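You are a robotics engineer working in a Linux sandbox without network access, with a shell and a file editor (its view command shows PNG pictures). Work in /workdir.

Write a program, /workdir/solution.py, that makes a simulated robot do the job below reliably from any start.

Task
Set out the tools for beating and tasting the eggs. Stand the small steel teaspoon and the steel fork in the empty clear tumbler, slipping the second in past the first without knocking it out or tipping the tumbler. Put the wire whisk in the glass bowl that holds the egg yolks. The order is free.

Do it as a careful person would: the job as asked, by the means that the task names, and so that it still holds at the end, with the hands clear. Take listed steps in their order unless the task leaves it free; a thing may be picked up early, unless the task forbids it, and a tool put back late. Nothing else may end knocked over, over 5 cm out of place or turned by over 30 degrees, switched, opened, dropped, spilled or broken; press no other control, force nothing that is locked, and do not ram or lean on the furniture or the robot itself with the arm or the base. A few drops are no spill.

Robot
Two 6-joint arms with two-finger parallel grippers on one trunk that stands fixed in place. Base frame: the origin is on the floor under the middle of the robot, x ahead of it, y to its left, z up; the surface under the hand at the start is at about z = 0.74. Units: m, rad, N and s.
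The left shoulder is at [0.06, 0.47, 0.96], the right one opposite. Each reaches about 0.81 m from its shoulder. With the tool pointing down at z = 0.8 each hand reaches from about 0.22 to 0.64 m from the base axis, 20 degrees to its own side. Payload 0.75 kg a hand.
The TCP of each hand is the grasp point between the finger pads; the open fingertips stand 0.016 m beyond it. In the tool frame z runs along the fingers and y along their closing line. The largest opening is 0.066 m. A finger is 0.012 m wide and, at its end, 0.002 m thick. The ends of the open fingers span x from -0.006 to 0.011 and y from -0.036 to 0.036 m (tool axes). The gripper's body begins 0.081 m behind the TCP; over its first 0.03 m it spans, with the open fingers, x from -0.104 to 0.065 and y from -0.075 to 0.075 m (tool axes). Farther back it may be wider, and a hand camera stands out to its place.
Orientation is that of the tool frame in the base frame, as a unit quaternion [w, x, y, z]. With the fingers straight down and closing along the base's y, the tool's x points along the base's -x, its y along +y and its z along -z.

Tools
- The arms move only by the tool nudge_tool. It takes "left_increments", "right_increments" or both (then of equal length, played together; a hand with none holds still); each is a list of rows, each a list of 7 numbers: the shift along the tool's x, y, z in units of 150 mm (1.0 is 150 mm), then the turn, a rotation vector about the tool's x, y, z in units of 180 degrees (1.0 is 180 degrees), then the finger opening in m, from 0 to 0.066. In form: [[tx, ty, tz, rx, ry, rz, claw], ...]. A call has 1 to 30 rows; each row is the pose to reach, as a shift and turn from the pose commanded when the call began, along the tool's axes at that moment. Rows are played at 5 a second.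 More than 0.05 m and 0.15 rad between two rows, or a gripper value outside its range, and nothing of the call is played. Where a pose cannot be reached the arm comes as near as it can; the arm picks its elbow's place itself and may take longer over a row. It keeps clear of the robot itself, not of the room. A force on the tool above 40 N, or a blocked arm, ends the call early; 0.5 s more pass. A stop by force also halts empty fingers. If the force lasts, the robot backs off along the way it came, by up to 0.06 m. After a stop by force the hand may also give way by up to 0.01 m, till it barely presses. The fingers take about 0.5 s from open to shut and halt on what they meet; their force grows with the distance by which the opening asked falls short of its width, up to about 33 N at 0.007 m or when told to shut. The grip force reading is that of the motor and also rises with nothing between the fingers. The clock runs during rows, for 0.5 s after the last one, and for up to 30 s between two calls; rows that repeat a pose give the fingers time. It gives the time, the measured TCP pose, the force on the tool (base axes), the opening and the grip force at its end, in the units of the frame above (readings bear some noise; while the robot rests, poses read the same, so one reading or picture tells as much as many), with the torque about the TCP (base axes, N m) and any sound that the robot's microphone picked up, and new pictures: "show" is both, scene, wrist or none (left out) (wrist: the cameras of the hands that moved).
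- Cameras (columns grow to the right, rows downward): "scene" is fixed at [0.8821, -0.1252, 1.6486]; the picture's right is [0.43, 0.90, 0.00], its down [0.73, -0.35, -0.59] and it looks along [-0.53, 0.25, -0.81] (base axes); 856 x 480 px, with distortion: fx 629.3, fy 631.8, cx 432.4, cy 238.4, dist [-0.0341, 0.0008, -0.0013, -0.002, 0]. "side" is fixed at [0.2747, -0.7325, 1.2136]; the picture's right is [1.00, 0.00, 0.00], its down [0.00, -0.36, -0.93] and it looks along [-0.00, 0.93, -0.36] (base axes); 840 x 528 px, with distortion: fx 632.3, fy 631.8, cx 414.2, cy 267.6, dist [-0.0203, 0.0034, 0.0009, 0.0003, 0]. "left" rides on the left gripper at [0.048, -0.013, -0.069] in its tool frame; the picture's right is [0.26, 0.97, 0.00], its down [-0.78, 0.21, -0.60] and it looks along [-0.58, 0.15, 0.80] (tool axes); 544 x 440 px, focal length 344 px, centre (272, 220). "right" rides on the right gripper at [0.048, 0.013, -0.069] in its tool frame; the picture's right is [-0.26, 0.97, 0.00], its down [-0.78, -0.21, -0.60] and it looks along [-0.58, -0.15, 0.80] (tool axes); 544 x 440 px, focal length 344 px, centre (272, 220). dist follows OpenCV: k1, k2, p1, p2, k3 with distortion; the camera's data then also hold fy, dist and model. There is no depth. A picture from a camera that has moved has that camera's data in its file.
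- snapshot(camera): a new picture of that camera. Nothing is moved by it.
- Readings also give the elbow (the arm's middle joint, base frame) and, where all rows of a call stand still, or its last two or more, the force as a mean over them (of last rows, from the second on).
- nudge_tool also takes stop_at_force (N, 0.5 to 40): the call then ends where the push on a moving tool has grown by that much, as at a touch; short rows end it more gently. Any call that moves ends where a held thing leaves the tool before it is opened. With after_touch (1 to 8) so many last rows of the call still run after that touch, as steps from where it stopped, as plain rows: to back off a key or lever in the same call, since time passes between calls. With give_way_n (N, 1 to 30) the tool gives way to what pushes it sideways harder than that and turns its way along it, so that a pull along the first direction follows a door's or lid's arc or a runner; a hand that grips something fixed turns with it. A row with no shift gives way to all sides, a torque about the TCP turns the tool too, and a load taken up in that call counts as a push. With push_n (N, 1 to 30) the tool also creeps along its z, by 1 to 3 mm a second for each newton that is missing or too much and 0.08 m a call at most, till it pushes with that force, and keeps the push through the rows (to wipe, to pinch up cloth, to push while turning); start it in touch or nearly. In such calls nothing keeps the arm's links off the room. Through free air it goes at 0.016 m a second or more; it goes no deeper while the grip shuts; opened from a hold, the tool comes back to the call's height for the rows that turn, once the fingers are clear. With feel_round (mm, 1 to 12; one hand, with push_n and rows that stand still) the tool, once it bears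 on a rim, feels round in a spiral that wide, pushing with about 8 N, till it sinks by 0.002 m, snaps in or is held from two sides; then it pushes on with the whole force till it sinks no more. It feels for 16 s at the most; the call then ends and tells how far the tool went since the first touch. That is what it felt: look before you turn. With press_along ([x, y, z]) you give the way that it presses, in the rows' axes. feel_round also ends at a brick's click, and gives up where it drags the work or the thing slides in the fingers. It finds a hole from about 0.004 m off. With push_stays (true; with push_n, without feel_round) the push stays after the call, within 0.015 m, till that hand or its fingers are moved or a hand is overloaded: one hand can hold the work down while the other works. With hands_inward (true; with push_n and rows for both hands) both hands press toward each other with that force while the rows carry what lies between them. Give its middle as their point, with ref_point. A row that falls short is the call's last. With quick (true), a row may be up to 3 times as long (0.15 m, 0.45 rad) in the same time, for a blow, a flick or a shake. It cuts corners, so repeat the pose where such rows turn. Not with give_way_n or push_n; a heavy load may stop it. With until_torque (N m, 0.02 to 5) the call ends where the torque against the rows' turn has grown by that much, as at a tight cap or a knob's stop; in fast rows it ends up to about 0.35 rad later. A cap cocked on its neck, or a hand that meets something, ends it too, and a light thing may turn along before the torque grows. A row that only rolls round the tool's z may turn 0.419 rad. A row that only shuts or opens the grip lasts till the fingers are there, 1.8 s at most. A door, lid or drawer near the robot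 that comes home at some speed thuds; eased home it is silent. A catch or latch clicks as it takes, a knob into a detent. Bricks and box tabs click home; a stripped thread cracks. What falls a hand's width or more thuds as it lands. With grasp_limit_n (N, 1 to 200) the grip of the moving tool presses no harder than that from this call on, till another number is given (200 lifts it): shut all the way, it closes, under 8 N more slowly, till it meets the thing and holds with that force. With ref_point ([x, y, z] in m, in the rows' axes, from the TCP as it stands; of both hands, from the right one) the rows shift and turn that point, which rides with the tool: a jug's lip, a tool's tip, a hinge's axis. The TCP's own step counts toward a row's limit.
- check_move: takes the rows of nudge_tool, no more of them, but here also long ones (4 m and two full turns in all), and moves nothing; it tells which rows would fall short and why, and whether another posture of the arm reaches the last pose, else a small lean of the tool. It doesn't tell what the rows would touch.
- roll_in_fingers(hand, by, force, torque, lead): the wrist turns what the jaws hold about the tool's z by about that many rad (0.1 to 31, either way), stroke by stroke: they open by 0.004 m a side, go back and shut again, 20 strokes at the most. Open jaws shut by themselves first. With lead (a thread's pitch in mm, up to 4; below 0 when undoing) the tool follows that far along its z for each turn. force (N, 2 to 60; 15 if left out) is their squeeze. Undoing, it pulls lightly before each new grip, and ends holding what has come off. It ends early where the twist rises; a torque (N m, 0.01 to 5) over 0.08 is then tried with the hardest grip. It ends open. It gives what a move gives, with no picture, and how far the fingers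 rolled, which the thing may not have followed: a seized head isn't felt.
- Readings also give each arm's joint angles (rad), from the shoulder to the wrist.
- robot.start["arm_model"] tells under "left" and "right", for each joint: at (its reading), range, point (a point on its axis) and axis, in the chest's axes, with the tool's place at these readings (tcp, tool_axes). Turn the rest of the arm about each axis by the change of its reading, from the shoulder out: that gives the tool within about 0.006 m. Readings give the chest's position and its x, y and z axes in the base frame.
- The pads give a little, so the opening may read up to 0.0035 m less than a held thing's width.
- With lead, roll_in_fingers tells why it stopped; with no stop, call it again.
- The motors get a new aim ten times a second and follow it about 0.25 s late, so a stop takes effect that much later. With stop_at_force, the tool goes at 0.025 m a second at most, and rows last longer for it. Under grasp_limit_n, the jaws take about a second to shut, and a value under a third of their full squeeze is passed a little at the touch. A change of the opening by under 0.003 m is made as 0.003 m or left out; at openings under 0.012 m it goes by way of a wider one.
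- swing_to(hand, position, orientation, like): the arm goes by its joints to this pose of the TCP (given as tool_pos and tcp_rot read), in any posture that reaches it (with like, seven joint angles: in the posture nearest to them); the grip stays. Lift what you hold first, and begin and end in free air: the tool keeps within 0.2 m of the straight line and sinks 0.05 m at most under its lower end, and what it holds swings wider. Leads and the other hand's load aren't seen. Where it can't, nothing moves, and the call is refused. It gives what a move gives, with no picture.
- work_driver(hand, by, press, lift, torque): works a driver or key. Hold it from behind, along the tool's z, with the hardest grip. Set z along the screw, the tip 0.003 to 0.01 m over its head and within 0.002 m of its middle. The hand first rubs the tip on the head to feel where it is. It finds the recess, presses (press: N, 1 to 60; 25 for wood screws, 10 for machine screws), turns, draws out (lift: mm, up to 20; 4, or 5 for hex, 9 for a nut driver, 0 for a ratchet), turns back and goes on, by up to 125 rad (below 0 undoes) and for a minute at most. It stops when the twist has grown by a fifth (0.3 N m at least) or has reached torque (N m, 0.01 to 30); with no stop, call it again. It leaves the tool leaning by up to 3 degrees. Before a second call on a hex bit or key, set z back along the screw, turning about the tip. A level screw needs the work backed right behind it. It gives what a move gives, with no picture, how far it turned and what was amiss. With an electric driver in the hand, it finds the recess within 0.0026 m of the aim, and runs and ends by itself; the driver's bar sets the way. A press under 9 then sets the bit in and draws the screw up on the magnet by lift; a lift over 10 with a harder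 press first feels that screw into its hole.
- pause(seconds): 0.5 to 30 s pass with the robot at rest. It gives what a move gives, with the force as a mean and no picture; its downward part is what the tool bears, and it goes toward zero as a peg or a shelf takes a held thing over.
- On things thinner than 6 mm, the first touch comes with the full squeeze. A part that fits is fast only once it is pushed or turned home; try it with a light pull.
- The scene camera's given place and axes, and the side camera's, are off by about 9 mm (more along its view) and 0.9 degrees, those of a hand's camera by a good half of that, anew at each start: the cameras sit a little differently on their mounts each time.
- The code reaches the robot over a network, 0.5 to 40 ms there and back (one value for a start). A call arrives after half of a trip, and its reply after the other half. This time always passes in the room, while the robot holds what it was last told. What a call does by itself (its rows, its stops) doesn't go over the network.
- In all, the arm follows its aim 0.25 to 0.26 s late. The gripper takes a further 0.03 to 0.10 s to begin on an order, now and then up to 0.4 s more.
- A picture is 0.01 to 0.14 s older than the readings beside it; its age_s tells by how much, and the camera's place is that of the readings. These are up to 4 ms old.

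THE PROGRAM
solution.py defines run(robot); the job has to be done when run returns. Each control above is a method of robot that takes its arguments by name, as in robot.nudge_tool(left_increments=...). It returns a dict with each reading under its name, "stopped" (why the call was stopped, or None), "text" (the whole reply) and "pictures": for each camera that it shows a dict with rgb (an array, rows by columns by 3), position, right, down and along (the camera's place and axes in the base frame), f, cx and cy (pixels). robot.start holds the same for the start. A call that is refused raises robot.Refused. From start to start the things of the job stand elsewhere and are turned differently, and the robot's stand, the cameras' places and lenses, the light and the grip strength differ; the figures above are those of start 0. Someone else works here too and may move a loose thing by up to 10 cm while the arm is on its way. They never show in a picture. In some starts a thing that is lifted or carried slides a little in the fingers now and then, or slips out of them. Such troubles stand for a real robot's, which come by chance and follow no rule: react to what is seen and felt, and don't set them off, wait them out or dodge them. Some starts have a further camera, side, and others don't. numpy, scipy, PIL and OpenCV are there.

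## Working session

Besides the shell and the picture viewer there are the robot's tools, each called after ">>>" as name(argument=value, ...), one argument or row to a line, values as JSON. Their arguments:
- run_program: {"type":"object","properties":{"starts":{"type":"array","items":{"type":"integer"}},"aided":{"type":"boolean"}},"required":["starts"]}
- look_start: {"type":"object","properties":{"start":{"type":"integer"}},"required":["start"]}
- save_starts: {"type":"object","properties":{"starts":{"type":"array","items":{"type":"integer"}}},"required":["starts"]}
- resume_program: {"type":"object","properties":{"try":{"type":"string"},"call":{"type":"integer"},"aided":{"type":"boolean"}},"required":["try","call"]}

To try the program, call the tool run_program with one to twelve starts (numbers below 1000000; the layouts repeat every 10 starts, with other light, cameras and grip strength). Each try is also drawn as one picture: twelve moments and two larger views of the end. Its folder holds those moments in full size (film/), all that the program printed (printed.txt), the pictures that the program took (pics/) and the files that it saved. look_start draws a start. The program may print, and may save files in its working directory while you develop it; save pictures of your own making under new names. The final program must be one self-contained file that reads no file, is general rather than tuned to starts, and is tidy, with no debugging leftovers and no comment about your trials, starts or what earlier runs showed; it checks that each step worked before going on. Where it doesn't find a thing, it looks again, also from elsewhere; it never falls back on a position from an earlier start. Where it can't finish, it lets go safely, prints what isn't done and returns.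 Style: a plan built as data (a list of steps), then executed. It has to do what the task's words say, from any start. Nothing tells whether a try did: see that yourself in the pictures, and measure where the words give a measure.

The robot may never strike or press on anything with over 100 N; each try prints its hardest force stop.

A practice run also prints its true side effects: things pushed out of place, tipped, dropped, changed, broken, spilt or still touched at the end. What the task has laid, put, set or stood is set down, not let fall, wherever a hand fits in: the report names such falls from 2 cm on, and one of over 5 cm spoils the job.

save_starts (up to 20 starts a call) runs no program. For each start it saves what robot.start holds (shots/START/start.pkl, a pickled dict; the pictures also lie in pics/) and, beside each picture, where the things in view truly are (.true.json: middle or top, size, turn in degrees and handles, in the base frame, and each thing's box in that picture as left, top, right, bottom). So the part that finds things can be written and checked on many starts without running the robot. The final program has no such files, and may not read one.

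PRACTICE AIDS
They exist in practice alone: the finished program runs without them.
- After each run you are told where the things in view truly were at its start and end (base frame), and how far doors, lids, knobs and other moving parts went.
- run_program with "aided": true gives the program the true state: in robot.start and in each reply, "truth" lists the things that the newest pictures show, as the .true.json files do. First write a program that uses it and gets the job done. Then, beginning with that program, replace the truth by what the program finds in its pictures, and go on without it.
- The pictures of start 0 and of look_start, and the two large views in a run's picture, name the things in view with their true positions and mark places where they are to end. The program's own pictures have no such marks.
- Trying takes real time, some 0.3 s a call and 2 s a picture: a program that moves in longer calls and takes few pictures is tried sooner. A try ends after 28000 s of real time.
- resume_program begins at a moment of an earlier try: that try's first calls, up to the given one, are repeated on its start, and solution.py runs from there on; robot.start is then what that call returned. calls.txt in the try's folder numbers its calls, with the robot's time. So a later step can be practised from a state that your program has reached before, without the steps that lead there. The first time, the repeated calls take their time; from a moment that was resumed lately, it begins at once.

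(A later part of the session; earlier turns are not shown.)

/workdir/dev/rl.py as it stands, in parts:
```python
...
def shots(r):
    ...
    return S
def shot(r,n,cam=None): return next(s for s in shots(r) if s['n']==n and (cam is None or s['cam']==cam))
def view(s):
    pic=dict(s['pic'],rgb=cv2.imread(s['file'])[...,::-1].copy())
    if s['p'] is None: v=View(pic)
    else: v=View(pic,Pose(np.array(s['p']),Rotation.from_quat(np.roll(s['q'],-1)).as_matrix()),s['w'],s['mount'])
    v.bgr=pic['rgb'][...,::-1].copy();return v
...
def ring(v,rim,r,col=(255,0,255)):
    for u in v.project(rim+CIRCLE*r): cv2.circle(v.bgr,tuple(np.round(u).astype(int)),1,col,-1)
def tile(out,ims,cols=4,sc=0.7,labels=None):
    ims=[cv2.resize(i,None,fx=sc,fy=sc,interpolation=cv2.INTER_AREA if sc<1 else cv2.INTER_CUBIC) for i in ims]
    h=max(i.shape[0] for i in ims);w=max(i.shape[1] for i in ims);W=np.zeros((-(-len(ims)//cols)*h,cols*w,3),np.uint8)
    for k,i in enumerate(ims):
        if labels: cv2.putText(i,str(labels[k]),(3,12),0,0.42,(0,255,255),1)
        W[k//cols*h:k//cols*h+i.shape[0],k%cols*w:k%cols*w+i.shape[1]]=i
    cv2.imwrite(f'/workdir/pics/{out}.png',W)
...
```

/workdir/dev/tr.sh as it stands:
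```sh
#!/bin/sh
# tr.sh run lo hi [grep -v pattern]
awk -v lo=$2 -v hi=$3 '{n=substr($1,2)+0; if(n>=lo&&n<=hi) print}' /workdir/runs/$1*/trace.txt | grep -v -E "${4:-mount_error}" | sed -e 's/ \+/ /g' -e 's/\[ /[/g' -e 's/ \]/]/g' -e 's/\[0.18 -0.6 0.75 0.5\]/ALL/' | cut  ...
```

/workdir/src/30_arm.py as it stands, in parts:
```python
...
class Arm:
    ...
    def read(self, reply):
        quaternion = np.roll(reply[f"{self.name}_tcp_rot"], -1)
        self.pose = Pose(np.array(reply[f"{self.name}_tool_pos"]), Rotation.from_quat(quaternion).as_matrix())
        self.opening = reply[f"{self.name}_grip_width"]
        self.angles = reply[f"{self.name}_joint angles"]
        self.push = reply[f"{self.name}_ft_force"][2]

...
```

View /workdir/runs/017_start2/film.png

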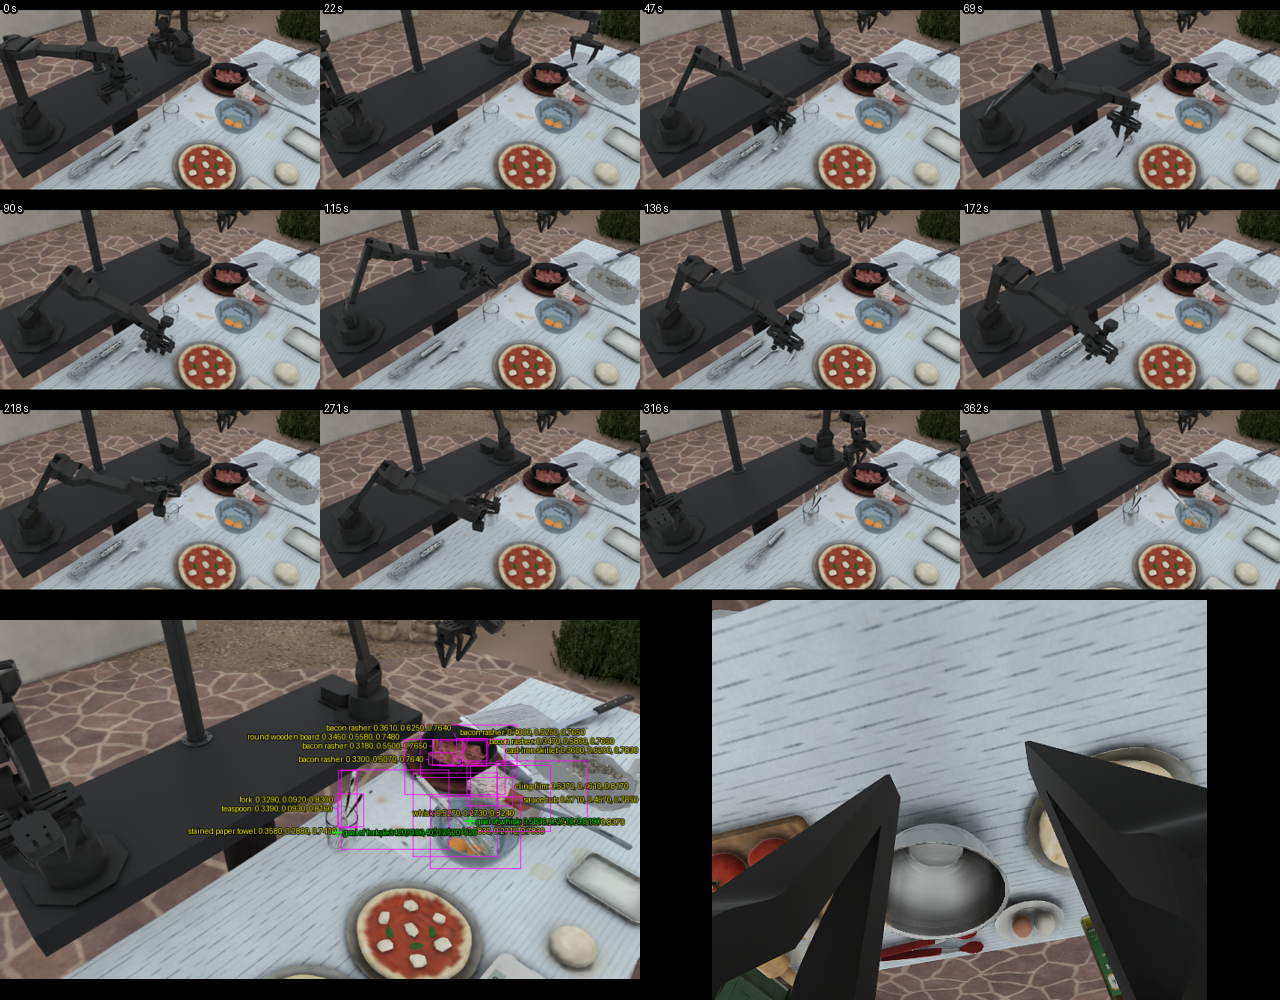

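```bash
cd /workdir; for r in 017_start2 017_start5 017_start3; do echo == $r; grep -E "rim_past|PRINT|find_leaning|TRUE tumbler|SOUND|STOPPED|SHORT|held_at" runs/$r/trace.txt | sed -e 's/ \+/ /g' -e 's/\[ /[/g' -e 's/ \]/]/g' -e 's/<[^>]*yaw\([-0-9]*\)[^>]*>)/y\1)/' | cut -c1-170; done
```

```text
== 017_start2
[0 0s] TRUE tumbler [0.342, 0.064, 0.786] yaw -62.0 tilt 0
[26 51s] held_at(G(right teaspoon s=0.068 a=0 r=0 k=0), <[0.299 -0.098 0.746] yaw104 ) -> G(right teaspoon s=0.064 a=-7 r=0 k=0) [0.0s]
[58 92s] held_at(G(right teaspoon s=0.113 a=12 r=0 k=0), <[0.434 -0.065 0.737] yaw105) -> G(right teaspoon s=0.114 a=9 r=0 k=0) [0.0s]
[64 103s] rim_past_fingers((V, V), [0.334 0.074 0.836]) -> ([0.337 0.073 0.836], 0.821) [0.1s]
[64 103s] held_at(G(right teaspoon s=0.114 a=9 r=0 k=0), <[0.353 0.084 0.94] yaw-154 sl) -> G(right teaspoon s=0.110 a=11 r=0 k=0) [0.0s]
[73 112s] rim_past_fingers((V, V), [0.337 0.073 0.836]) -> ([0.348 0.085 0.837], 0.353) [0.1s]
[74 115s] PRINT teaspoon: the tumbler is no longer there
[95 147s] PRINT teaspoon: the way into the tumbler is not as expected
[113 179s] held_at(G(right teaspoon s=0.113 a=12 r=0 k=0), <[0.431 -0.12 0.737] yaw104) -> G(right teaspoon s=0.111 a=12 r=0 k=0) [0.0s]
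[119 190s] rim_past_fingers((V, V), [0.333 0.072 0.836]) -> ([0.335 0.072 0.836], 0.894) [0.1s]
[119 190s] held_at(G(right teaspoon s=0.111 a=12 r=0 k=0), <[0.348 0.084 0.945] yaw-142 s) -> G(right teaspoon s=0.106 a=13 r=0 k=0) [0.0s]
[128 200s] rim_past_fingers((V, V), [0.335 0.072 0.836]) -> ([0.333 0.073 0.837], 0.711) [0.1s]
[132 207s] find_leaning(teaspoon, tumbler, [0.334 0.072 0.837], -2.443) -> (0.885, y-139) [0.6s]
[136 220s] find_leaning(teaspoon, tumbler, [0.337 0.061 0.826], -2.421) -> (0.803, y-135) [0.6s]
[153 242s] held_at(G(right fork s=0.159 a=2 r=0 k=0), y90) -> G(right fork s=0.158 a=3 r=0 k=0) [0.0s]
[160 255s] rim_past_fingers((V, V), [0.337 0.061 0.826]) -> ([0.337 0.061 0.824], 0.906) [0.1s]
[160 255s] held_at(G(right fork s=0.158 a=3 r=0 k=0), y-60) -> G(right fork s=0.157 a=1 r=0 k=0) [0.0s]
[169 265s] rim_past_fingers((V, V), [0.337 0.061 0.824]) -> ([0.335 0.068 0.824], 0.738) [0.1s]
[173 272s] find_leaning(fork, tumbler, [0.336 0.061 0.826], -1.047) -> (0.771, y-67) [0.6s]
[173 272s] find_leaning(teaspoon, tumbler, [0.336 0.061 0.826], -2.349) -> (0.832, y-120) [0.4s]
[188 291s] held_at(G(right whisk s=0.200 a=12 r=-12 k=0), <[0.29 -0.353 0.748] yaw-87 ) -> G(right whisk s=0.211 a=13 r=-12 k=0) [0.0s]
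[223 333s] held_at(G(left whisk s=0.240 a=32 r=0 k=0), <[0.321 -0.208 0.736] yaw-77 sl-) -> G(left whisk s=0.245 a=33 r=0 k=0) [0.0s]
[244 359s] find_leaning(whisk, bowl of yolks, [0.584 0.272 0.833], 0.000) -> (0.774, y-1) [0.3s]
== 017_start5
[0 0s] TRUE tumbler [0.319, 0.069, 0.786] yaw 171.0 tilt 0
[34 67s] held_at(G(right teaspoon s=0.113 a=12 r=0 k=0), <[0.424 -0.019 0.747] yaw108) -> G(right teaspoon s=0.110 a=13 r=0 k=0) [0.0s]
[41 80s] rim_past_fingers((V, V), [0.329 0.063 0.834]) -> ([0.323 0.068 0.836], 0.726) [0.1s]
[41 80s] held_at(G(right teaspoon s=0.110 a=13 r=0 k=0), <[0.328 0.08 0.934] yaw-93 sl) -> G(right teaspoon s=0.108 a=12 r=0 k=0) [0.0s]
[51 90s] rim_past_fingers((V, V), [0.323 0.068 0.836]) -> ([0.332 0.081 0.836], 0.256) [0.1s]
[52 93s] PRINT teaspoon: the tumbler is no longer there
[89 148s] held_at(G(right teaspoon s=0.113 a=22 r=0 k=0), <[0.435 0.024 0.739] yaw89 sl-) -> G(right teaspoon s=0.112 a=22 r=0 k=0) [0.0s]
[95 159s] rim_past_fingers((V, V), [0.315 0.063 0.825]) -> ([0.312 0.068 0.825], 0.794) [0.1s]
[95 159s] held_at(G(right teaspoon s=0.112 a=22 r=0 k=0), <[0.33 0.076 0.934] yaw-141 s) -> G(right teaspoon s=0.097 a=18 r=0 k=0) [0.0s]
[104 170s] TRUE tumbler [0.311, 0.064, 0.786] yaw 177.0 tilt 0
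[105 170s] rim_past_fingers((V, V), [0.312 0.068 0.825]) -> ([0.313 0.055 0.827], 0.534) [0.1s]
[109 176s] find_leaning(teaspoon, tumbler, [0.31 0.055 0.826], -2.443) -> (0.890, y-144) [0.6s]
[113 189s] find_leaning(teaspoon, tumbler, [0.321 0.065 0.839], -2.510) -> (0.831, y-149) [0.5s]
[137 217s] held_at(G(right fork s=0.159 a=2 r=0 k=0), <[0.35 -0.138 0.743] yaw-174 sl-) -> G(right fork s=0.164 a=1 r=0 k=0) [0.0s]
[139 220s] PRINT fork: the fork is not in the right hand
[143 224s] find_leaning(teaspoon, tumbler, [0.378 -0.159 0.823], -2.606) -> (0.061, y-153) [0.5s]
[145 231s] find_leaning(teaspoon, tumbler, [0.31 0.081 0.853], -2.606) -> (0.880, y-139) [0.6s]
[149 242s] find_leaning(teaspoon, tumbler, [0.318 0.064 0.836], -2.427) -> (0.827, y-144) [0.6s]
[171 270s] held_at(G(right fork s=0.159 a=2 r=0 k=0), <[0.351 -0.138 0.743] yaw-175 sl1) -> G(right fork s=0.163 a=-0 r=0 k=0) [0.0s]
[178 287s] rim_past_fingers((V, V), [0.318 0.064 0.836]) -> ([0.313 0.065 0.835], 0.719) [0.1s]
[178 287s] held_at(G(right fork s=0.163 a=-0 r=0 k=0), y-72) -> G(right fork s=0.161 a=6 r=0 k=0) [0.0s]
[188 296s] rim_past_fingers((V, V), [0.313 0.065 0.835]) -> ([0.319 0.061 0.833], 0.840) [0.1s]
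[192 302s] find_leaning(fork, tumbler, [0.321 0.063 0.838], -1.222) -> (0.818, y-72) [0.6s]
[192 302s] find_leaning(teaspoon, tumbler, [0.321 0.063 0.838], -2.521) -> (0.540, y-142) [0.5s]
[192 302s] PRINT fork: it is not clear what the tumbler holds
[195 309s] find_leaning(fork, tumbler, [0.3 0.069 0.831], -1.262) -> (0.619, y-42) [0.6s]
[195 309s] find_leaning(teaspoon, tumbler, [0.3 0.069 0.831], -2.521) -> (0.522, y-127) [0.5s]
[197 314s] find_leaning(fork, tumbler, [0.308 0.069 0.84], -1.262) -> (0.673, y-73) [0.6s]
[197 314s] find_leaning(teaspoon, tumbler, [0.308 0.069 0.84], -2.521) -> (0.789, y-136) [0.4s]
[212 343s] held_at(G(right whisk s=0.200 a=0 r=0 k=0), <[0.371 -0.227 0.735] yaw-4 sl-2) -> G(right whisk s=0.210 a=-1 r=0 k=0) [0.0s]
[244 383s] held_at(G(left whisk s=0.240 a=22 r=0 k=0), <[0.343 -0.18 0.733] yaw-62 sl-) -> G(left whisk s=0.244 a=23 r=0 k=0) [0.0s]
[265 409s] find_leaning(whisk, bowl of yolks, [0.603 0.288 0.83], 0.000) -> (0.983, y-6) [0.3s]
== 017_start3
[0 0s] TRUE tumbler [0.287, 0.132, 0.786] yaw 169.0 tilt 0
[40 87s] held_at(G(right teaspoon s=0.113 a=2 r=0 k=0), <[0.319 -0.001 0.74] yaw-1 s) -> G(right teaspoon s=0.111 a=2 r=0 k=0) [0.0s]
[46 98s] rim_past_fingers((V, V), [0.295 0.125 0.826]) -> ([0.296 0.128 0.826], 0.931) [0.1s]
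[46 98s] held_at(G(right teaspoon s=0.111 a=2 r=0 k=0), <[0.297 0.145 0.928] yaw-88 sl-) -> G(right teaspoon s=0.108 a=6 r=0 k=0) [0.0s]
[57 108s] rim_past_fingers((V, V), [0.296 0.128 0.826]) -> ([0.295 0.127 0.826], 0.818) [0.1s]
[61 114s] find_leaning(teaspoon, tumbler, [0.296 0.125 0.829], -1.571) -> (0.850, y-89) [0.5s]
[66 127s] find_leaning(teaspoon, tumbler, [0.277 0.125 0.824], -1.560) -> (0.887, y-88) [0.4s]
[66 127s] PRINT fork: the way into the tumbler is not as expected
[70 138s] find_leaning(teaspoon, tumbler, [0.658 -0.076 0.842], -1.538) -> (0.190, y-78) [0.4s]
[74 147s] find_leaning(teaspoon, tumbler, [0.668 -0.069 0.843], -1.538) -> (0.253, y-86) [0.5s]
[81 164s] PRINT fork: the tumbler is no longer there
[93 194s] find_leaning(teaspoon, tumbler, [0.323 0.469 0.837], -1.538) -> (0.315, y-86) [0.4s]
[96 204s] find_leaning(teaspoon, tumbler, [0.273 0.119 0.854], -1.538) -> (0.321, y-96) [0.5s]
[98 210s] find_leaning(teaspoon, tumbler, [0.277 0.139 0.825], -1.538) -> (0.682, y-91) [0.6s]
[102 223s] find_leaning(teaspoon, tumbler, [0.298 0.135 0.832], -1.588) -> (0.862, y-90) [0.7s]
[118 242s] held_at(G(right fork s=0.159 a=-8 r=0 k=0), <[0.353 -0.071 0.739] yaw-14 sl0) -> G(right fork s=0.160 a=-10 r=0 k=0) [0.0s]
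[124 252s] rim_past_fingers((V, V), [0.298 0.135 0.832]) -> ([0.295 0.134 0.832], 0.400) [0.1s]
[124 252s] PRINT fork: the tumbler is no longer there
[142 281s] find_leaning(teaspoon, tumbler, [0.281 0.149 0.846], -1.574) -> (0.733, y-79) [0.6s]
[154 300s] held_at(G(right whisk s=0.200 a=0 r=0 k=0), <[0.356 -0.266 0.731] yaw30 sl-0) -> G(right whisk s=0.199 a=2 r=0 k=0) [0.0s]
[191 345s] held_at(G(left whisk s=0.240 a=22 r=0 k=0), <[0.357 -0.158 0.73] yaw-59 sl-) -> G(left whisk s=0.251 a=27 r=0 k=0) [0.0s]
[212 372s] find_leaning(whisk, bowl of yolks, [0.574 0.319 0.823], 0.000) -> (0.769, y4) [0.4s]
[215 377s] find_leaning(teaspoon, tumbler, [0.289 0.134 0.835], -1.386) -> (0.813, y-93) [0.6s]
[233 396s] held_at(G(left fork s=0.159 a=12 r=0 k=0), y28) -> G(left fork s=0.158 a=11 r=0 k=0) [0.0s]
[239 407s] rim_past_fingers((V, V), [0.289 0.134 0.835]) -> ([0.289 0.133 0.832], 0.936) [0.1s]
[239 407s] held_at(G(left fork s=0.158 a=11 r=0 k=0), y19) -> G(left fork s=0.154 a=13 r=0 k=0) [0.0s]
[248 416s] rim_past_fingers((V, V), [0.289 0.133 0.832]) -> ([0.291 0.134 0.832], 0.716) [0.1s]
[252 422s] find_leaning(fork, tumbler, [0.29 0.135 0.834], 0.349) -> (0.551, y17) [0.5s]
[252 422s] find_leaning(teaspoon, tumbler, [0.29 0.135 0.834], -1.617) -> (0.553, y171) [0.4s]
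[252 422s] PRINT fork: it is not clear what the tumbler holds
[255 428s] find_leaning(fork, tumbler, [0.274 0.135 0.831], 0.349) -> (0.709, y37) [0.6s]
[255 428s] find_leaning(teaspoon, tumbler, [0.274 0.135 0.831], -1.617) -> (0.584, y-76) [0.5s]
```

```bash
cd /workdir; mkdir -p data; cat > dev/w1.py <<'E'
exec(open('/workdir/dev/rl.py').read())
# w1.py run,n,n ... : plain montage of hand pictures with the believed rim
ims=[];lab=[]
for a in sys.argv[1:]:
    r,*ns=a.split(',');S=shots(r)
    for n in ns:
        s=next(s for s in S if s['n']==int(n));v=view(s)
        if s['rims'] and 'tumbler' in s['rims']: ring(v,s['rims']['tumbler'],0.04)
        ims.append(v.bgr);lab.append(f"{r} {n} {s['stack'][-1:]}")
tile('m1',ims,cols=4,sc=0.7,labels=lab)
E
python3 dev/w1.py 017_start2,62,64,65,73 017_start5,39,41,42,51 017_start3,122,124,252,255; dev/tr.sh 017_start5 36 52 | cut -c1-170
```

```text
[36 70s] TRUE teaspoon [0.416, -0.025, 0.79] yaw 110.0 tilt 4
[36 70s] bring(tumbler, E(az-90))
[36 70s] travel(right, <[0.329 0.078 1.013] yaw90 sl60>)
[37 76s] TRUE teaspoon [0.362, 0.067, 0.924] yaw -20.0 tilt 60
[38 77s] TRUE teaspoon [0.323, 0.078, 0.942] yaw -85.0 tilt 69
[40 79s] TRUE teaspoon [0.319, 0.08, 0.927] yaw -80.0 tilt 72
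[40 79s] right.steer p=[0.328 0.077 0.978] lag=[2. -1. -10.] w=0.0077 F=[8.3, 8.8, -0.3] err [-0.618 -1.114 9.824] 0.7deg
[41 80s] rim_past_fingers((V, V), [0.329 0.063 0.834]) -> ([0.323 0.068 0.836], 0.726) [0.1s]
[41 80s] held_at(G(right teaspoon s=0.110 a=13 r=0 k=0), <[0.328 0.08 0.934] yaw-93 sl) -> G(right teaspoon s=0.108 a=12 r=0 k=0) [0.0s]
[42 81s] TRUE teaspoon [0.314, 0.085, 0.929] yaw -77.0 tilt 73
[42 81s] right.steer p=[0.323 0.081 0.98] lag=[1. -1. 2.] w=0.0077 F=[3.2, 2.2, 3.3] err [-0.78 -0.668 12.647] 1.4deg
[42 81s] lower(tumbler, E(az-90))
[44 83s] TRUE teaspoon [0.313, 0.085, 0.898] yaw -80.0 tilt 73
[44 83s] right.steer p=[0.323 0.082 0.948] lag=[0. -1. 4.] w=0.0077 F=[0.3, 0.7, 4.2] err [-0.48 0.132 1.947] 0.4deg
[45 84s] TRUE teaspoon [0.313, 0.085, 0.876] yaw -81.0 tilt 72
[45 84s] right.steer p=[0.324 0.082 0.926] lag=[0. -1. 5.] w=0.0077 F=[2.9, 0.9, 4.7] err [0.02 0.032 0.747] 0.2deg
[46 86s] TRUE teaspoon [0.313, 0.086, 0.854] yaw -81.0 tilt 73
[46 86s] right.steer p=[0.324 0.083 0.903] lag=[1. -1. 4.] w=0.0077 F=[1.1, 3.2, 4.2] err [0.32 0.432 -0.453] 0.2deg
[47 87s] TRUE teaspoon [0.312, 0.086, 0.834] yaw -81.0 tilt 73
[47 87s] right.steer p=[0.324 0.082 0.883] lag=[1. -1. 5.] w=0.0077 F=[1.2, 3.7, 4.5] err [0.22 0.032 0.347] 0.2deg
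[48 88s] TRUE teaspoon [0.31, 0.081, 0.816] yaw -82.0 tilt 67
[48 88s] right.steer p=[0.322 0.082 0.862] lag=[-1. -1. 6.] w=0.0077 F=[-3.3, -3.6, 6.5] err [-1.88 -0.068 0.847] 0.3deg
[49 89s] right.steer p=[0.322 0.082 0.861] lag=[-2. -1. 5.] w=0.0077 F=[-2.7, -1.9, 5.9] err [-1.38 0.132 -0.453] 0.5deg
[51 90s] rim_past_fingers((V, V), [0.323 0.068 0.836]) -> ([0.332 0.081 0.836], 0.256) [0.1s]
[52 93s] TRUE teaspoon [0.315, 0.077, 0.924] yaw -85.0 tilt 63
[52 93s] PRINT teaspoon: the tumbler is no longer there
[52 93s] attempt(teaspoon, tumbler)Traceback (most recent call last):
  File "/workdir/dev/w1.py", line 7, in <module>
    s=next(s for s in S if s['n']==int(n));v=view(s)
StopIteration
```

View /workdir/pics/m1.png

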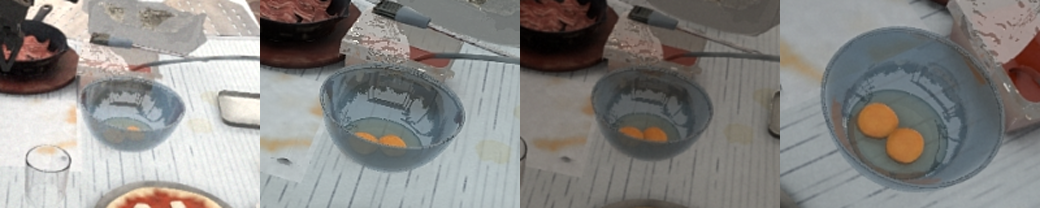

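```bash
cd /workdir; python3 dev/w1.py 017_start2,62,64,65,73 017_start5,39,41,43,51 017_start3,122,124,252,255
```

```text
(no output)
```

View /workdir/pics/m1.png

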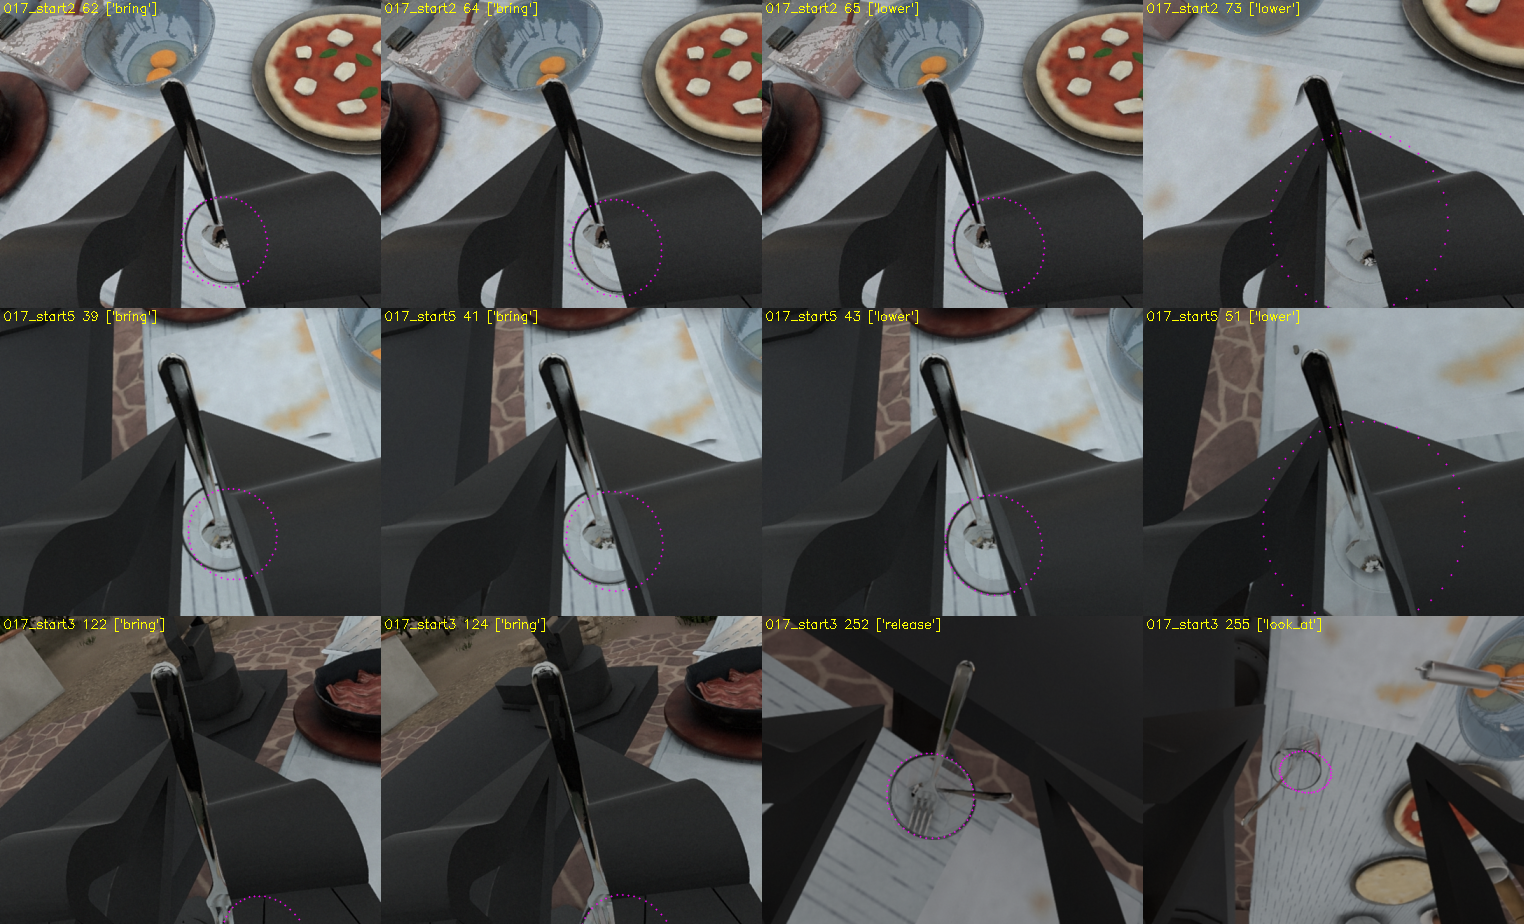

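```bash
cd /workdir; dev/tr.sh 017_start5 89 109 | cut -c1-170; echo; dev/tr.sh 017_start3 66 100 'travel|identify' | cut -c1-200; cat dev/v4.py dev/v5.py
```

```text
[89 148s] refit(teaspoon, <[0.439 0.023 0.74] yaw88 sl-3>) -> (0.886, <[0.435 0.024 0.739] yaw89 sl-3>) [0.0s]
[89 148s] held_at(G(right teaspoon s=0.113 a=22 r=0 k=0), <[0.435 0.024 0.739] yaw89 sl-) -> G(right teaspoon s=0.112 a=22 r=0 k=0) [0.0s]
[90 149s] TRUE teaspoon [0.432, 0.022, 0.748] yaw 92.0 tilt 2
[90 149s] right.set_fingers p=[0.436 -0.021 0.763] lag=[-4. -3. 4.] w=0.0073 F=[-10.3, -8.1, 6.1] (0.000)
[91 151s] TRUE teaspoon [0.43, 0.016, 0.788] yaw 91.0 tilt 4
[91 151s] bring(tumbler, E(az-140))
[91 151s] travel(right, <[0.327 0.074 1.009] yaw40 sl51>)
[92 157s] TRUE teaspoon [0.325, 0.074, 0.947] yaw -127.0 tilt 69
[94 159s] TRUE teaspoon [0.323, 0.076, 0.929] yaw -127.0 tilt 73
[94 159s] right.steer p=[0.326 0.073 0.971] lag=[1. -0. -12.] w=0.0073 F=[4.6, 14.6, 0.0] err [-1.028 -0.235 7.155] 0.6deg
[95 159s] rim_past_fingers((V, V), [0.315 0.063 0.825]) -> ([0.312 0.068 0.825], 0.794) [0.1s]
[95 159s] held_at(G(right teaspoon s=0.112 a=22 r=0 k=0), <[0.33 0.076 0.934] yaw-141 s) -> G(right teaspoon s=0.097 a=18 r=0 k=0) [0.0s]
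[96 161s] TRUE teaspoon [0.321, 0.08, 0.923] yaw -128.0 tilt 77
[96 161s] right.steer p=[0.323 0.074 0.964] lag=[2. -2. 2.] w=0.0073 F=[1.7, 3.6, 4.2] err [1.728 -1.551 15.24] 1.7deg
[96 161s] lower(tumbler, E(az-140))
[98 163s] TRUE teaspoon [0.318, 0.081, 0.89] yaw -126.0 tilt 76
[98 163s] right.steer p=[0.32 0.075 0.931] lag=[1. -2. 5.] w=0.0073 F=[0.4, 2.3, 5.2] err [-0.672 -0.351 3.04] 0.4deg
[99 164s] TRUE teaspoon [0.317, 0.082, 0.866] yaw -126.0 tilt 76
[99 164s] right.steer p=[0.319 0.076 0.907] lag=[-1. -2. 6.] w=0.0073 F=[0.6, 2.4, 5.1] err [-1.772 0.449 0.44] 0.4deg
[100 165s] TRUE teaspoon [0.319, 0.082, 0.844] yaw -124.0 tilt 76
[100 165s] right.steer p=[0.321 0.076 0.885] lag=[-0. -1. 6.] w=0.0073 F=[-0.7, 2.2, 4.2] err [0.328 0.449 0.04] 0.2deg
[101 167s] TRUE teaspoon [0.318, 0.082, 0.822] yaw -125.0 tilt 76
[101 167s] right.steer p=[0.321 0.075 0.864] lag=[-0. -2. 5.] w=0.0073 F=[-1.0, 2.8, 4.8] err [0.128 -0.451 -0.66] 0.2deg
[102 168s] TRUE teaspoon [0.314, 0.079, 0.814] yaw -130.0 tilt 65
[102 168s] right.steer p=[0.323 0.076 0.851] lag=[2. -1. 13.] w=0.0073 F=[-1.4, -2.1, 9.7] err [1.628 1.049 8.24] 0.9deg
[103 169s] right.steer p=[0.324 0.076 0.85] lag=[5. 0. 20.] w=0.0073 F=[0.6, -5.5, 11.9] err [3.228 1.049 7.34] 1.0deg
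[104 170s] TRUE teaspoon [0.312, 0.073, 0.812] yaw -132.0 tilt 60
[104 170s] TRUE tumbler [0.311, 0.064, 0.786] yaw 177.0 tilt 0
[105 170s] rim_past_fingers((V, V), [0.312 0.068 0.825]) -> ([0.313 0.055 0.827], 0.534) [0.1s]
[105 170s] release(tumbler)
[106 172s] TRUE teaspoon [0.318, 0.075, 0.807] yaw -138.0 tilt 54
[106 172s] right.set_fingers p=[0.32 0.073 0.845] lag=[1. -3. -2.] w=0.0333 F=[2.5, 0.3, -0.2] (0.033)
[107 174s] right.steer p=[0.283 0.043 0.898] lag=[1. -2. -14.] w=0.0333 F=[4.6, 14.2, -7.6] err [0.475 1.035 -12.756] 1.3deg
[108 175s] right.set_fingers p=[0.283 0.042 0.898] lag=[1. -4. -14.] w=0.0661 F=[4.2, 14.1, -7.6] (0.066)
[109 176s] find_vessel(tumbler, [0.272 0.028 0.352 0.108]) -> ([0.31 0.055 0.826], 0.979) [0.1s]
[109 176s] find_leaning(teaspoon, tumbler, [0.31 0.055 0.826], -2.443) -> (0.890, <[0.315 0.064 0.802] yaw-144 sl-50>) [0.6s]
[109 176s] attempt(fork, tumbler)
[109 176s] direct(fork, tumbler, <[0.357 -0.114 0.74] yaw-179 sl0>) -> (0.950, G(right fork s=0.159 a=2 r=0 k=0), E(az-60)) [0.1s]
[109 176s] sight(G(right fork s=0.159 a=2 r=0 k=0), tumbler, E(az-60))
[109 176s] travel(right, <[0.321 0.041 0.987] yaw120 sl71>)

[66 127s] find_vessel(tumbler, [0.236 0.068 0.356 0.188]) -> ([0.277 0.125 0.824], 1.000) [0.0s]
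[66 127s] find_leaning(teaspoon, tumbler, [0.277 0.125 0.824], -1.560) -> (0.887, <[0.277 0.145 0.793] yaw-88 sl-57>) [0.4s]
[66 127s] PRINT fork: the way into the tumbler is not as expected
[66 127s] attempt(fork, tumbler)
[66 127s] survey()
[67 127s] find_vessel(tumbler, ALL) -> ([0.275 0.138 0.806], 0.562) [0.4s]
[67 127s] look_at(<[0.356 -0.057 0.74] yaw-12 sl0>)
[70 138s] find_vessel(tumbler, ALL) -> ([0.658 -0.076 0.842], 0.562) [0.1s]
[70 138s] find_leaning(teaspoon, tumbler, [0.658 -0.076 0.842], -1.538) -> (0.190, <[0.672 -0.049 0.828] yaw-78 sl-85>) [0.4s]
[70 138s] look_at -> {tumbler:(0.562, <[0.683 -0.08 0.832] yaw90 sl0>), fork:(0.666, <[0.337 -0.055 0.734] yaw167 sl0>), whisk:(0.613, <[0.196 -0.191 0.744] yaw91 sl0>)}
[70 138s] look_at(<[0.337 -0.055 0.734] yaw167 sl0>)
[72 140s] find_vessel(tumbler, ALL) -> ([0.637 -0.071 0.849], 0.521) [0.1s]
[72 140s] look_at -> {whisk:(0.663, <[0.195 -0.114 0.743] yaw92 sl0>)}
[72 140s] look_at(<[0.683 -0.08 0.832] yaw90 sl0>)
[74 147s] find_vessel(tumbler, ALL) -> ([0.668 -0.069 0.843], 0.708) [0.1s]
[74 147s] find_leaning(teaspoon, tumbler, [0.668 -0.069 0.843], -1.538) -> (0.253, <[0.664 -0.044 0.827] yaw-86 sl-72>) [0.5s]
[74 147s] look_at -> {tumbler:(0.708, <[0.675 -0.044 0.832] yaw90 sl0>)}
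[74 147s] look_at(<[0.36 -0.04 0.74] yaw90 sl0>)
[76 152s] look_at -> {fork:(0.846, <[0.347 -0.057 0.744] yaw-14 sl0>)}
[76 152s] look_at(<[0.35 -0.26 0.74] yaw90 sl0>)
[78 156s] look_at -> {fork:(0.909, <[0.356 -0.057 0.745] yaw-12 sl0>), whisk:(0.835, <[0.357 -0.254 0.742] yaw32 sl0>)}
[78 156s] direct(fork, tumbler, <[0.356 -0.057 0.74] yaw-12 sl0>) -> (0.898, G(right fork s=0.159 a=-8 r=0 k=0), E(az-160)) [0.1s]
[78 156s] sight(G(right fork s=0.159 a=-8 r=0 k=0), tumbler, E(az-160))
[80 163s] right.steer p=[0.648 -0.058 0.946] lag=[1. -2. 2.] w=0.0659 F=[2.9, 0.4, 5.1] err [0.222 2.171 4.707] 0.8deg
[81 164s] find_vessel(tumbler, [0.615 -0.104 0.735 0.016]) -> ([0.701 -0.018 0.831], 0.375) [0.0s]
[81 164s] PRINT fork: the tumbler is no longer there
[81 164s] attempt(fork, tumbler)
[81 164s] survey()
[82 164s] find_vessel(tumbler, ALL) -> ([0.447 -0.133 0.868], 0.646) [0.4s]
[82 164s] look_at(<[0.356 -0.057 0.74] yaw-12 sl0>)
[85 173s] find_vessel(tumbler, ALL) -> ([0.412 -0.112 0.837], 0.396) [0.1s]
[85 173s] look_at -> {fork:(0.990, <[0.35 -0.057 0.736] yaw-14 sl0>)}
[85 173s] look_at(<[0.675 -0.044 0.832] yaw90 sl0>)
[87 180s] find_vessel(tumbler, ALL) -> ([0.684 0.02 0.817], 0.438) [0.1s]
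[87 180s] look_at -> {}
[87 180s] look_at(<[0.36 -0.04 0.74] yaw90 sl0>)
[89 184s] find_vessel(tumbler, ALL) -> ([0.325 0.425 0.833], 0.438) [0.2s]
[89 184s] look_at -> {fork:(0.851, <[0.359 -0.059 0.745] yaw-13 sl0>)}
[89 184s] look_at(<[0.35 -0.26 0.74] yaw90 sl0>)
[91 188s] find_vessel(tumbler, ALL) -> ([0.522 -0.114 0.824], 0.521) [0.2s]
[91 188s] look_at -> {fork:(0.935, <[0.356 -0.058 0.745] yaw-12 sl0>), whisk:(0.821, <[0.357 -0.255 0.743] yaw33 sl0>)}
[91 188s] look_at(<[0.36 0.12 0.74] yaw90 sl0>)
[93 194s] find_vessel(tumbler, ALL) -> ([0.323 0.469 0.837], 0.625) [0.1s]
[93 194s] find_leaning(teaspoon, tumbler, [0.323 0.469 0.837], -1.538) -> (0.315, <[0.327 0.502 0.819] yaw-86 sl-76>) [0.4s]
[93 194s] look_at -> {tumbler:(0.625, <[0.324 0.48 0.832] yaw90 sl0>), fork:(0.919, <[0.349 -0.056 0.741] yaw-14 sl0>)}
[93 194s] look_at(<[0.324 0.48 0.832] yaw90 sl0>)
[96 204s] mount_error() -> ([-0.001 -0.003 -0.008], 0.530) [0.0s]
[96 204s] find_vessel(tumbler, ALL) -> ([0.273 0.119 0.854], 0.667) [0.2s]
[96 204s] find_leaning(teaspoon, tumbler, [0.273 0.119 0.854], -1.538) -> (0.321, <[0.269 0.132 0.828] yaw-96 sl-51>) [0.5s]
[96 204s] look_at -> {tumbler:(0.667, <[0.271 0.078 0.832] yaw90 sl0>)}
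[96 204s] look_at(<[0.271 0.078 0.832] yaw90 sl0>)
[98 210s] mount_error() -> ([-0.003 -0.001 -0.003], 0.478) [0.0s]
[98 210s] find_vessel(tumbler, ALL) -> ([0.277 0.139 0.825], 0.979) [0.2s]
[98 210s] find_leaning(teaspoon, tumbler, [0.277 0.139 0.825], -1.538) -> (0.682, <[0.276 0.149 0.802] yaw-91 sl-52>) [0.6s]
[98 210s] look_at -> {tumbler:(0.979, <[0.276 0.141 0.832] yaw90 sl0>), fork:(0.962, <[0.332 -0.064 0.738] yaw-14 sl0>), whisk:(0.707, <[0.298 -0.27 0.74] yaw29 sl0>)}
[98 210s] direct(fork, tumbler, <[0.332 -0.064 0.74] yaw-14 sl0>) -> (0.898, G(right fork s=0.159 a=-8 r=0 k=0), E(az-60)) [0.1s]
[98 210s] sight(G(right fork s=0.159 a=-8 r=0 k=0), tumbler, E(az-60))
exec(open('/workdir/dev/rl.py').read())
for r in sys.argv[1:]:
  for s in shots(r):
    if s['load'] and s['cam']==s['load'][0]:
        t=s['truth'][s['load'][1]];v=Pose(np.array(s['p']),Rotation.from_quat(np.roll(s['q'],-1)).as_matrix())
        g=Grip(None,TH[s['load'][1]],*s['load'][2:]);e=v@g.tool().inverse();c=e.place(np.array([[0,0,{'teaspoon':0.007,'fork':0.011,'whisk':0.027}[s['load'][1]]]]))[0]
        print(r,s['n'],s['stack'][-1],s['load'][1],f"s={g.along:.3f} a={np.degrees(g.pitch):.0f} w={s['w']} exp tilt {-np.degrees(np.arcsin(e.R[2,0])):.0f} yaw {np.degrees(bearing(e.R[:,0])):.0f} true {t['tilt']} {t['yaw']} d_tool",((t['centre']-c)@v.R*1000).round())
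exec(open('/workdir/dev/rl.py').read())
ims=[];lab=[]
for a in sys.argv[1:]:
  r,*ns=a.split(',')
  for n in ns:
    s=shot(r,int(n));v=view(s)
    if s['load']:
        g=Grip(None,TH[s['load'][1]],*s['load'][2:]);draw(v,g.thing,v.tool@g.tool().inverse())
    ims.append(v.bgr);lab.append(f'{r[4:]} {n}')
tile('m1',ims,cols=4,sc=0.75,labels=lab)
```

```bash
cd /workdir; python3 dev/v4.py 017_start2 017_start5 017_start3 | grep -E "bring|lower"; python3 dev/v5.py 017_start5,95,97,179 017_start2,65 017_start3,70,72,74,96
```

```text
017_start2 62 bring teaspoon s=0.114 a=9 w=0.0075 exp tilt 71 yaw -145 true 73 -142.0 d_tool [-3.  6.  4.]
017_start2 64 bring teaspoon s=0.114 a=9 w=0.0075 exp tilt 74 yaw -153 true 75 -148.0 d_tool [-1.  8.  4.]
017_start2 65 lower teaspoon s=0.110 a=11 w=0.0075 exp tilt 76 yaw -153 true 75 -148.0 d_tool [-6.  8.  4.]
017_start2 73 lower teaspoon s=0.110 a=11 w=0.0075 exp tilt 73 yaw -150 true 68 -146.0 d_tool [-5. 12. -2.]
017_start2 117 bring teaspoon s=0.111 a=12 w=0.0075 exp tilt 71 yaw -139 true 72 -136.0 d_tool [-2.  7.  4.]
017_start2 119 bring teaspoon s=0.111 a=12 w=0.0075 exp tilt 74 yaw -141 true 75 -137.0 d_tool [-2.  8.  4.]
017_start2 120 lower teaspoon s=0.106 a=13 w=0.0075 exp tilt 76 yaw -141 true 75 -137.0 d_tool [-6.  8.  3.]
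017_start2 128 lower teaspoon s=0.106 a=13 w=0.0075 exp tilt 73 yaw -139 true 64 -138.0 d_tool [-6. 11. -4.]
017_start2 158 bring fork s=0.158 a=3 w=0.0097 exp tilt 72 yaw -61 true 71 -60.0 d_tool [ 0.  4. -5.]
017_start2 160 bring fork s=0.158 a=3 w=0.0097 exp tilt 73 yaw -61 true 72 -60.0 d_tool [-0.  4. -5.]
017_start2 161 lower fork s=0.157 a=1 w=0.0097 exp tilt 71 yaw -61 true 72 -60.0 d_tool [-1.  5. -3.]
017_start2 169 lower fork s=0.157 a=1 w=0.01 exp tilt 74 yaw -62 true 73 -58.0 d_tool [-2.  6. -8.]
017_start2 227 bring whisk s=0.245 a=33 w=0.0198 exp tilt 30 yaw 1 true 30 -1.0 d_tool [ 5. -1. -2.]
017_start2 229 bring whisk s=0.245 a=33 w=0.0198 exp tilt 28 yaw -0 true 27 -1.0 d_tool [ 5. -1. -2.]
017_start2 231 lower whisk s=0.245 a=33 w=0.0198 exp tilt 28 yaw -0 true 27 -1.0 d_tool [ 5. -1. -2.]
017_start2 239 lower whisk s=0.245 a=33 w=0.0198 exp tilt 28 yaw 0 true 28 0.0 d_tool [ 4.  1. -1.]
017_start5 39 bring teaspoon s=0.110 a=13 w=0.0077 exp tilt 71 yaw -93 true 69 -85.0 d_tool [-4. -7.  8.]
017_start5 41 bring teaspoon s=0.110 a=13 w=0.0077 exp tilt 74 yaw -90 true 72 -80.0 d_tool [-2. -9.  8.]
017_start5 43 lower teaspoon s=0.108 a=12 w=0.0077 exp tilt 74 yaw -87 true 73 -77.0 d_tool [-5. -9.  9.]
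017_start5 51 lower teaspoon s=0.108 a=12 w=0.0077 exp tilt 73 yaw -91 true 67 -82.0 d_tool [ -2. -12.   3.]
017_start5 93 bring teaspoon s=0.112 a=22 w=0.0073 exp tilt 70 yaw -138 true 69 -127.0 d_tool [ 8. -3. -1.]
017_start5 95 bring teaspoon s=0.112 a=22 w=0.0073 exp tilt 74 yaw -139 true 73 -127.0 d_tool [ 9. -4. -2.]
017_start5 97 lower teaspoon s=0.097 a=18 w=0.0073 exp tilt 74 yaw -142 true 77 -128.0 d_tool [-5. -5.  6.]
017_start5 105 lower teaspoon s=0.097 a=18 w=0.0073 exp tilt 72 yaw -139 true 60 -132.0 d_tool [-5. -7. -6.]
017_start5 176 bring fork s=0.163 a=-0 w=0.0101 exp tilt 72 yaw -71 true 76 -63.0 d_tool [-7. -6. 15.]
017_start5 178 bring fork s=0.163 a=-0 w=0.0101 exp tilt 73 yaw -70 true 77 -61.0 d_tool [-6. -9. 16.]
017_start5 180 lower fork s=0.161 a=6 w=0.0101 exp tilt 73 yaw -74 true 71 -68.0 d_tool [-9. -7.  8.]
017_start5 188 lower fork s=0.161 a=6 w=0.0101 exp tilt 73 yaw -71 true 69 -63.0 d_tool [-6. -7.  4.]
017_start5 248 bring whisk s=0.244 a=23 w=0.0196 exp tilt 30 yaw 1 true 35 1.0 d_tool [14. -1.  3.]
017_start5 250 bring whisk s=0.244 a=23 w=0.0196 exp tilt 28 yaw 0 true 32 2.0 d_tool [14.  1.  3.]
017_start5 252 lower whisk s=0.244 a=23 w=0.0196 exp tilt 28 yaw 0 true 32 2.0 d_tool [14.  1.  3.]
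017_start5 260 lower whisk s=0.244 a=23 w=0.0196 exp tilt 28 yaw -1 true 29 3.0 d_tool [12.  4. -6.]
017_start3 44 bring teaspoon s=0.111 a=2 w=0.0074 exp tilt 70 yaw -94 true 70 -93.0 d_tool [-0. -7.  5.]
017_start3 46 bring teaspoon s=0.111 a=2 w=0.0074 exp tilt 73 yaw -89 true 73 -89.0 d_tool [ 2. -8.  4.]
017_start3 49 lower teaspoon s=0.108 a=6 w=0.0074 exp tilt 73 yaw -90 true 69 -91.0 d_tool [-1. -7.  1.]
017_start3 57 lower teaspoon s=0.108 a=6 w=0.0074 exp tilt 73 yaw -91 true 63 -91.0 d_tool [ 3. -6. -4.]
017_start3 122 bring fork s=0.160 a=-10 w=0.0096 exp tilt 72 yaw -63 true 71 -67.0 d_tool [-3. -8.  2.]
017_start3 124 bring fork s=0.160 a=-10 w=0.0096 exp tilt 73 yaw -58 true 73 -63.0 d_tool [-2. -8.  2.]
017_start3 195 bring whisk s=0.251 a=27 w=0.02 exp tilt 30 yaw 0 true 22 -1.0 d_tool [ -7.  -2. -14.]
017_start3 197 bring whisk s=0.251 a=27 w=0.02 exp tilt 28 yaw 0 true 20 -1.0 d_tool [ -6.  -3. -14.]
017_start3 199 lower whisk s=0.251 a=27 w=0.02 exp tilt 28 yaw 0 true 20 -1.0 d_tool [ -7.  -3. -14.]
017_start3 207 lower whisk s=0.251 a=27 w=0.02 exp tilt 28 yaw 0 true 20 -2.0 d_tool [ -6.  -4. -13.]
017_start3 237 bring fork s=0.158 a=11 w=0.0096 exp tilt 73 yaw 22 true 72 24.0 d_tool [ 4. -4.  8.]
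017_start3 239 bring fork s=0.158 a=11 w=0.0096 exp tilt 73 yaw 20 true 72 22.0 d_tool [ 3. -3.  8.]
017_start3 240 lower fork s=0.154 a=13 w=0.0096 exp tilt 75 yaw 20 true 72 22.0 d_tool [-2. -2.  6.]
017_start3 248 lower fork s=0.154 a=13 w=0.0096 exp tilt 73 yaw 21 true 68 23.0 d_tool [-1.  1.  4.]Traceback (most recent call last):
  File "/workdir/dev/v5.py", line 6, in <module>
    s=shot(r,int(n));v=view(s)
  File "<string>", line 16, in shot
StopIteration
```

View /workdir/pics/m1.png

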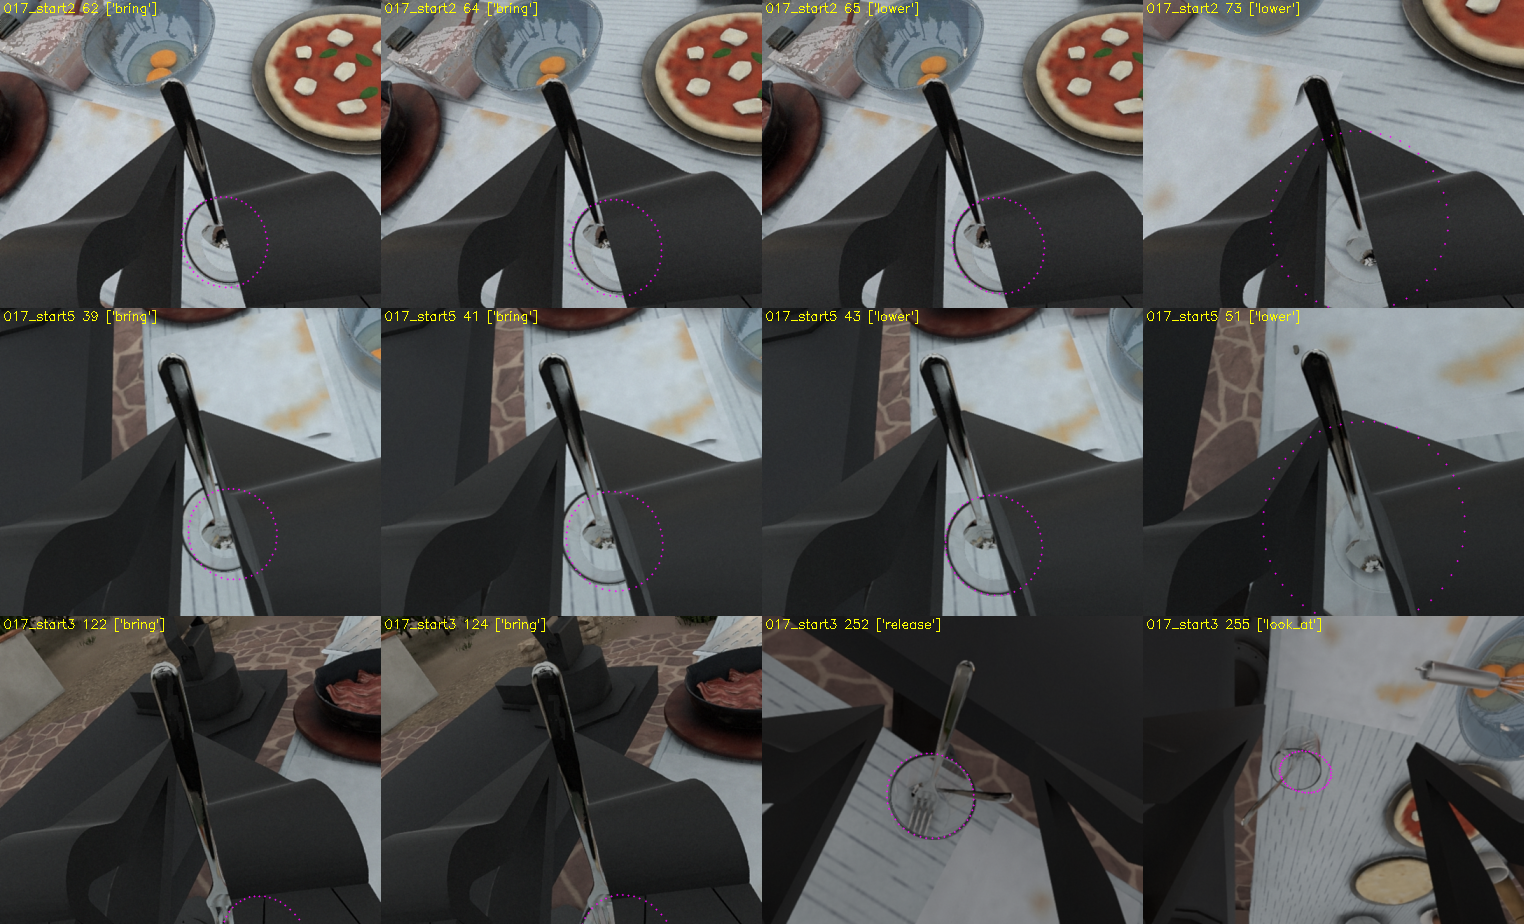

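```bash
cd /workdir; python3 - <<'E'
s=open('dev/rl.py').read()
s=s.replace("def shot(r,n,cam=None): return next(s for s in shots(r) if s['n']==n and (cam is None or s['cam']==cam))","def shot(r,n,cam=None): return min((s for s in shots(r) if cam is None or s['cam']==cam),key=lambda s:abs(s['n']-n-0.1))")
open('dev/rl.py','w').write(s)
E
rm -f pics/m1.png; python3 dev/v5.py 017_start5,95,97,180 017_start2,65 017_start3,70,72,74,96
```

```text
(no output)
```

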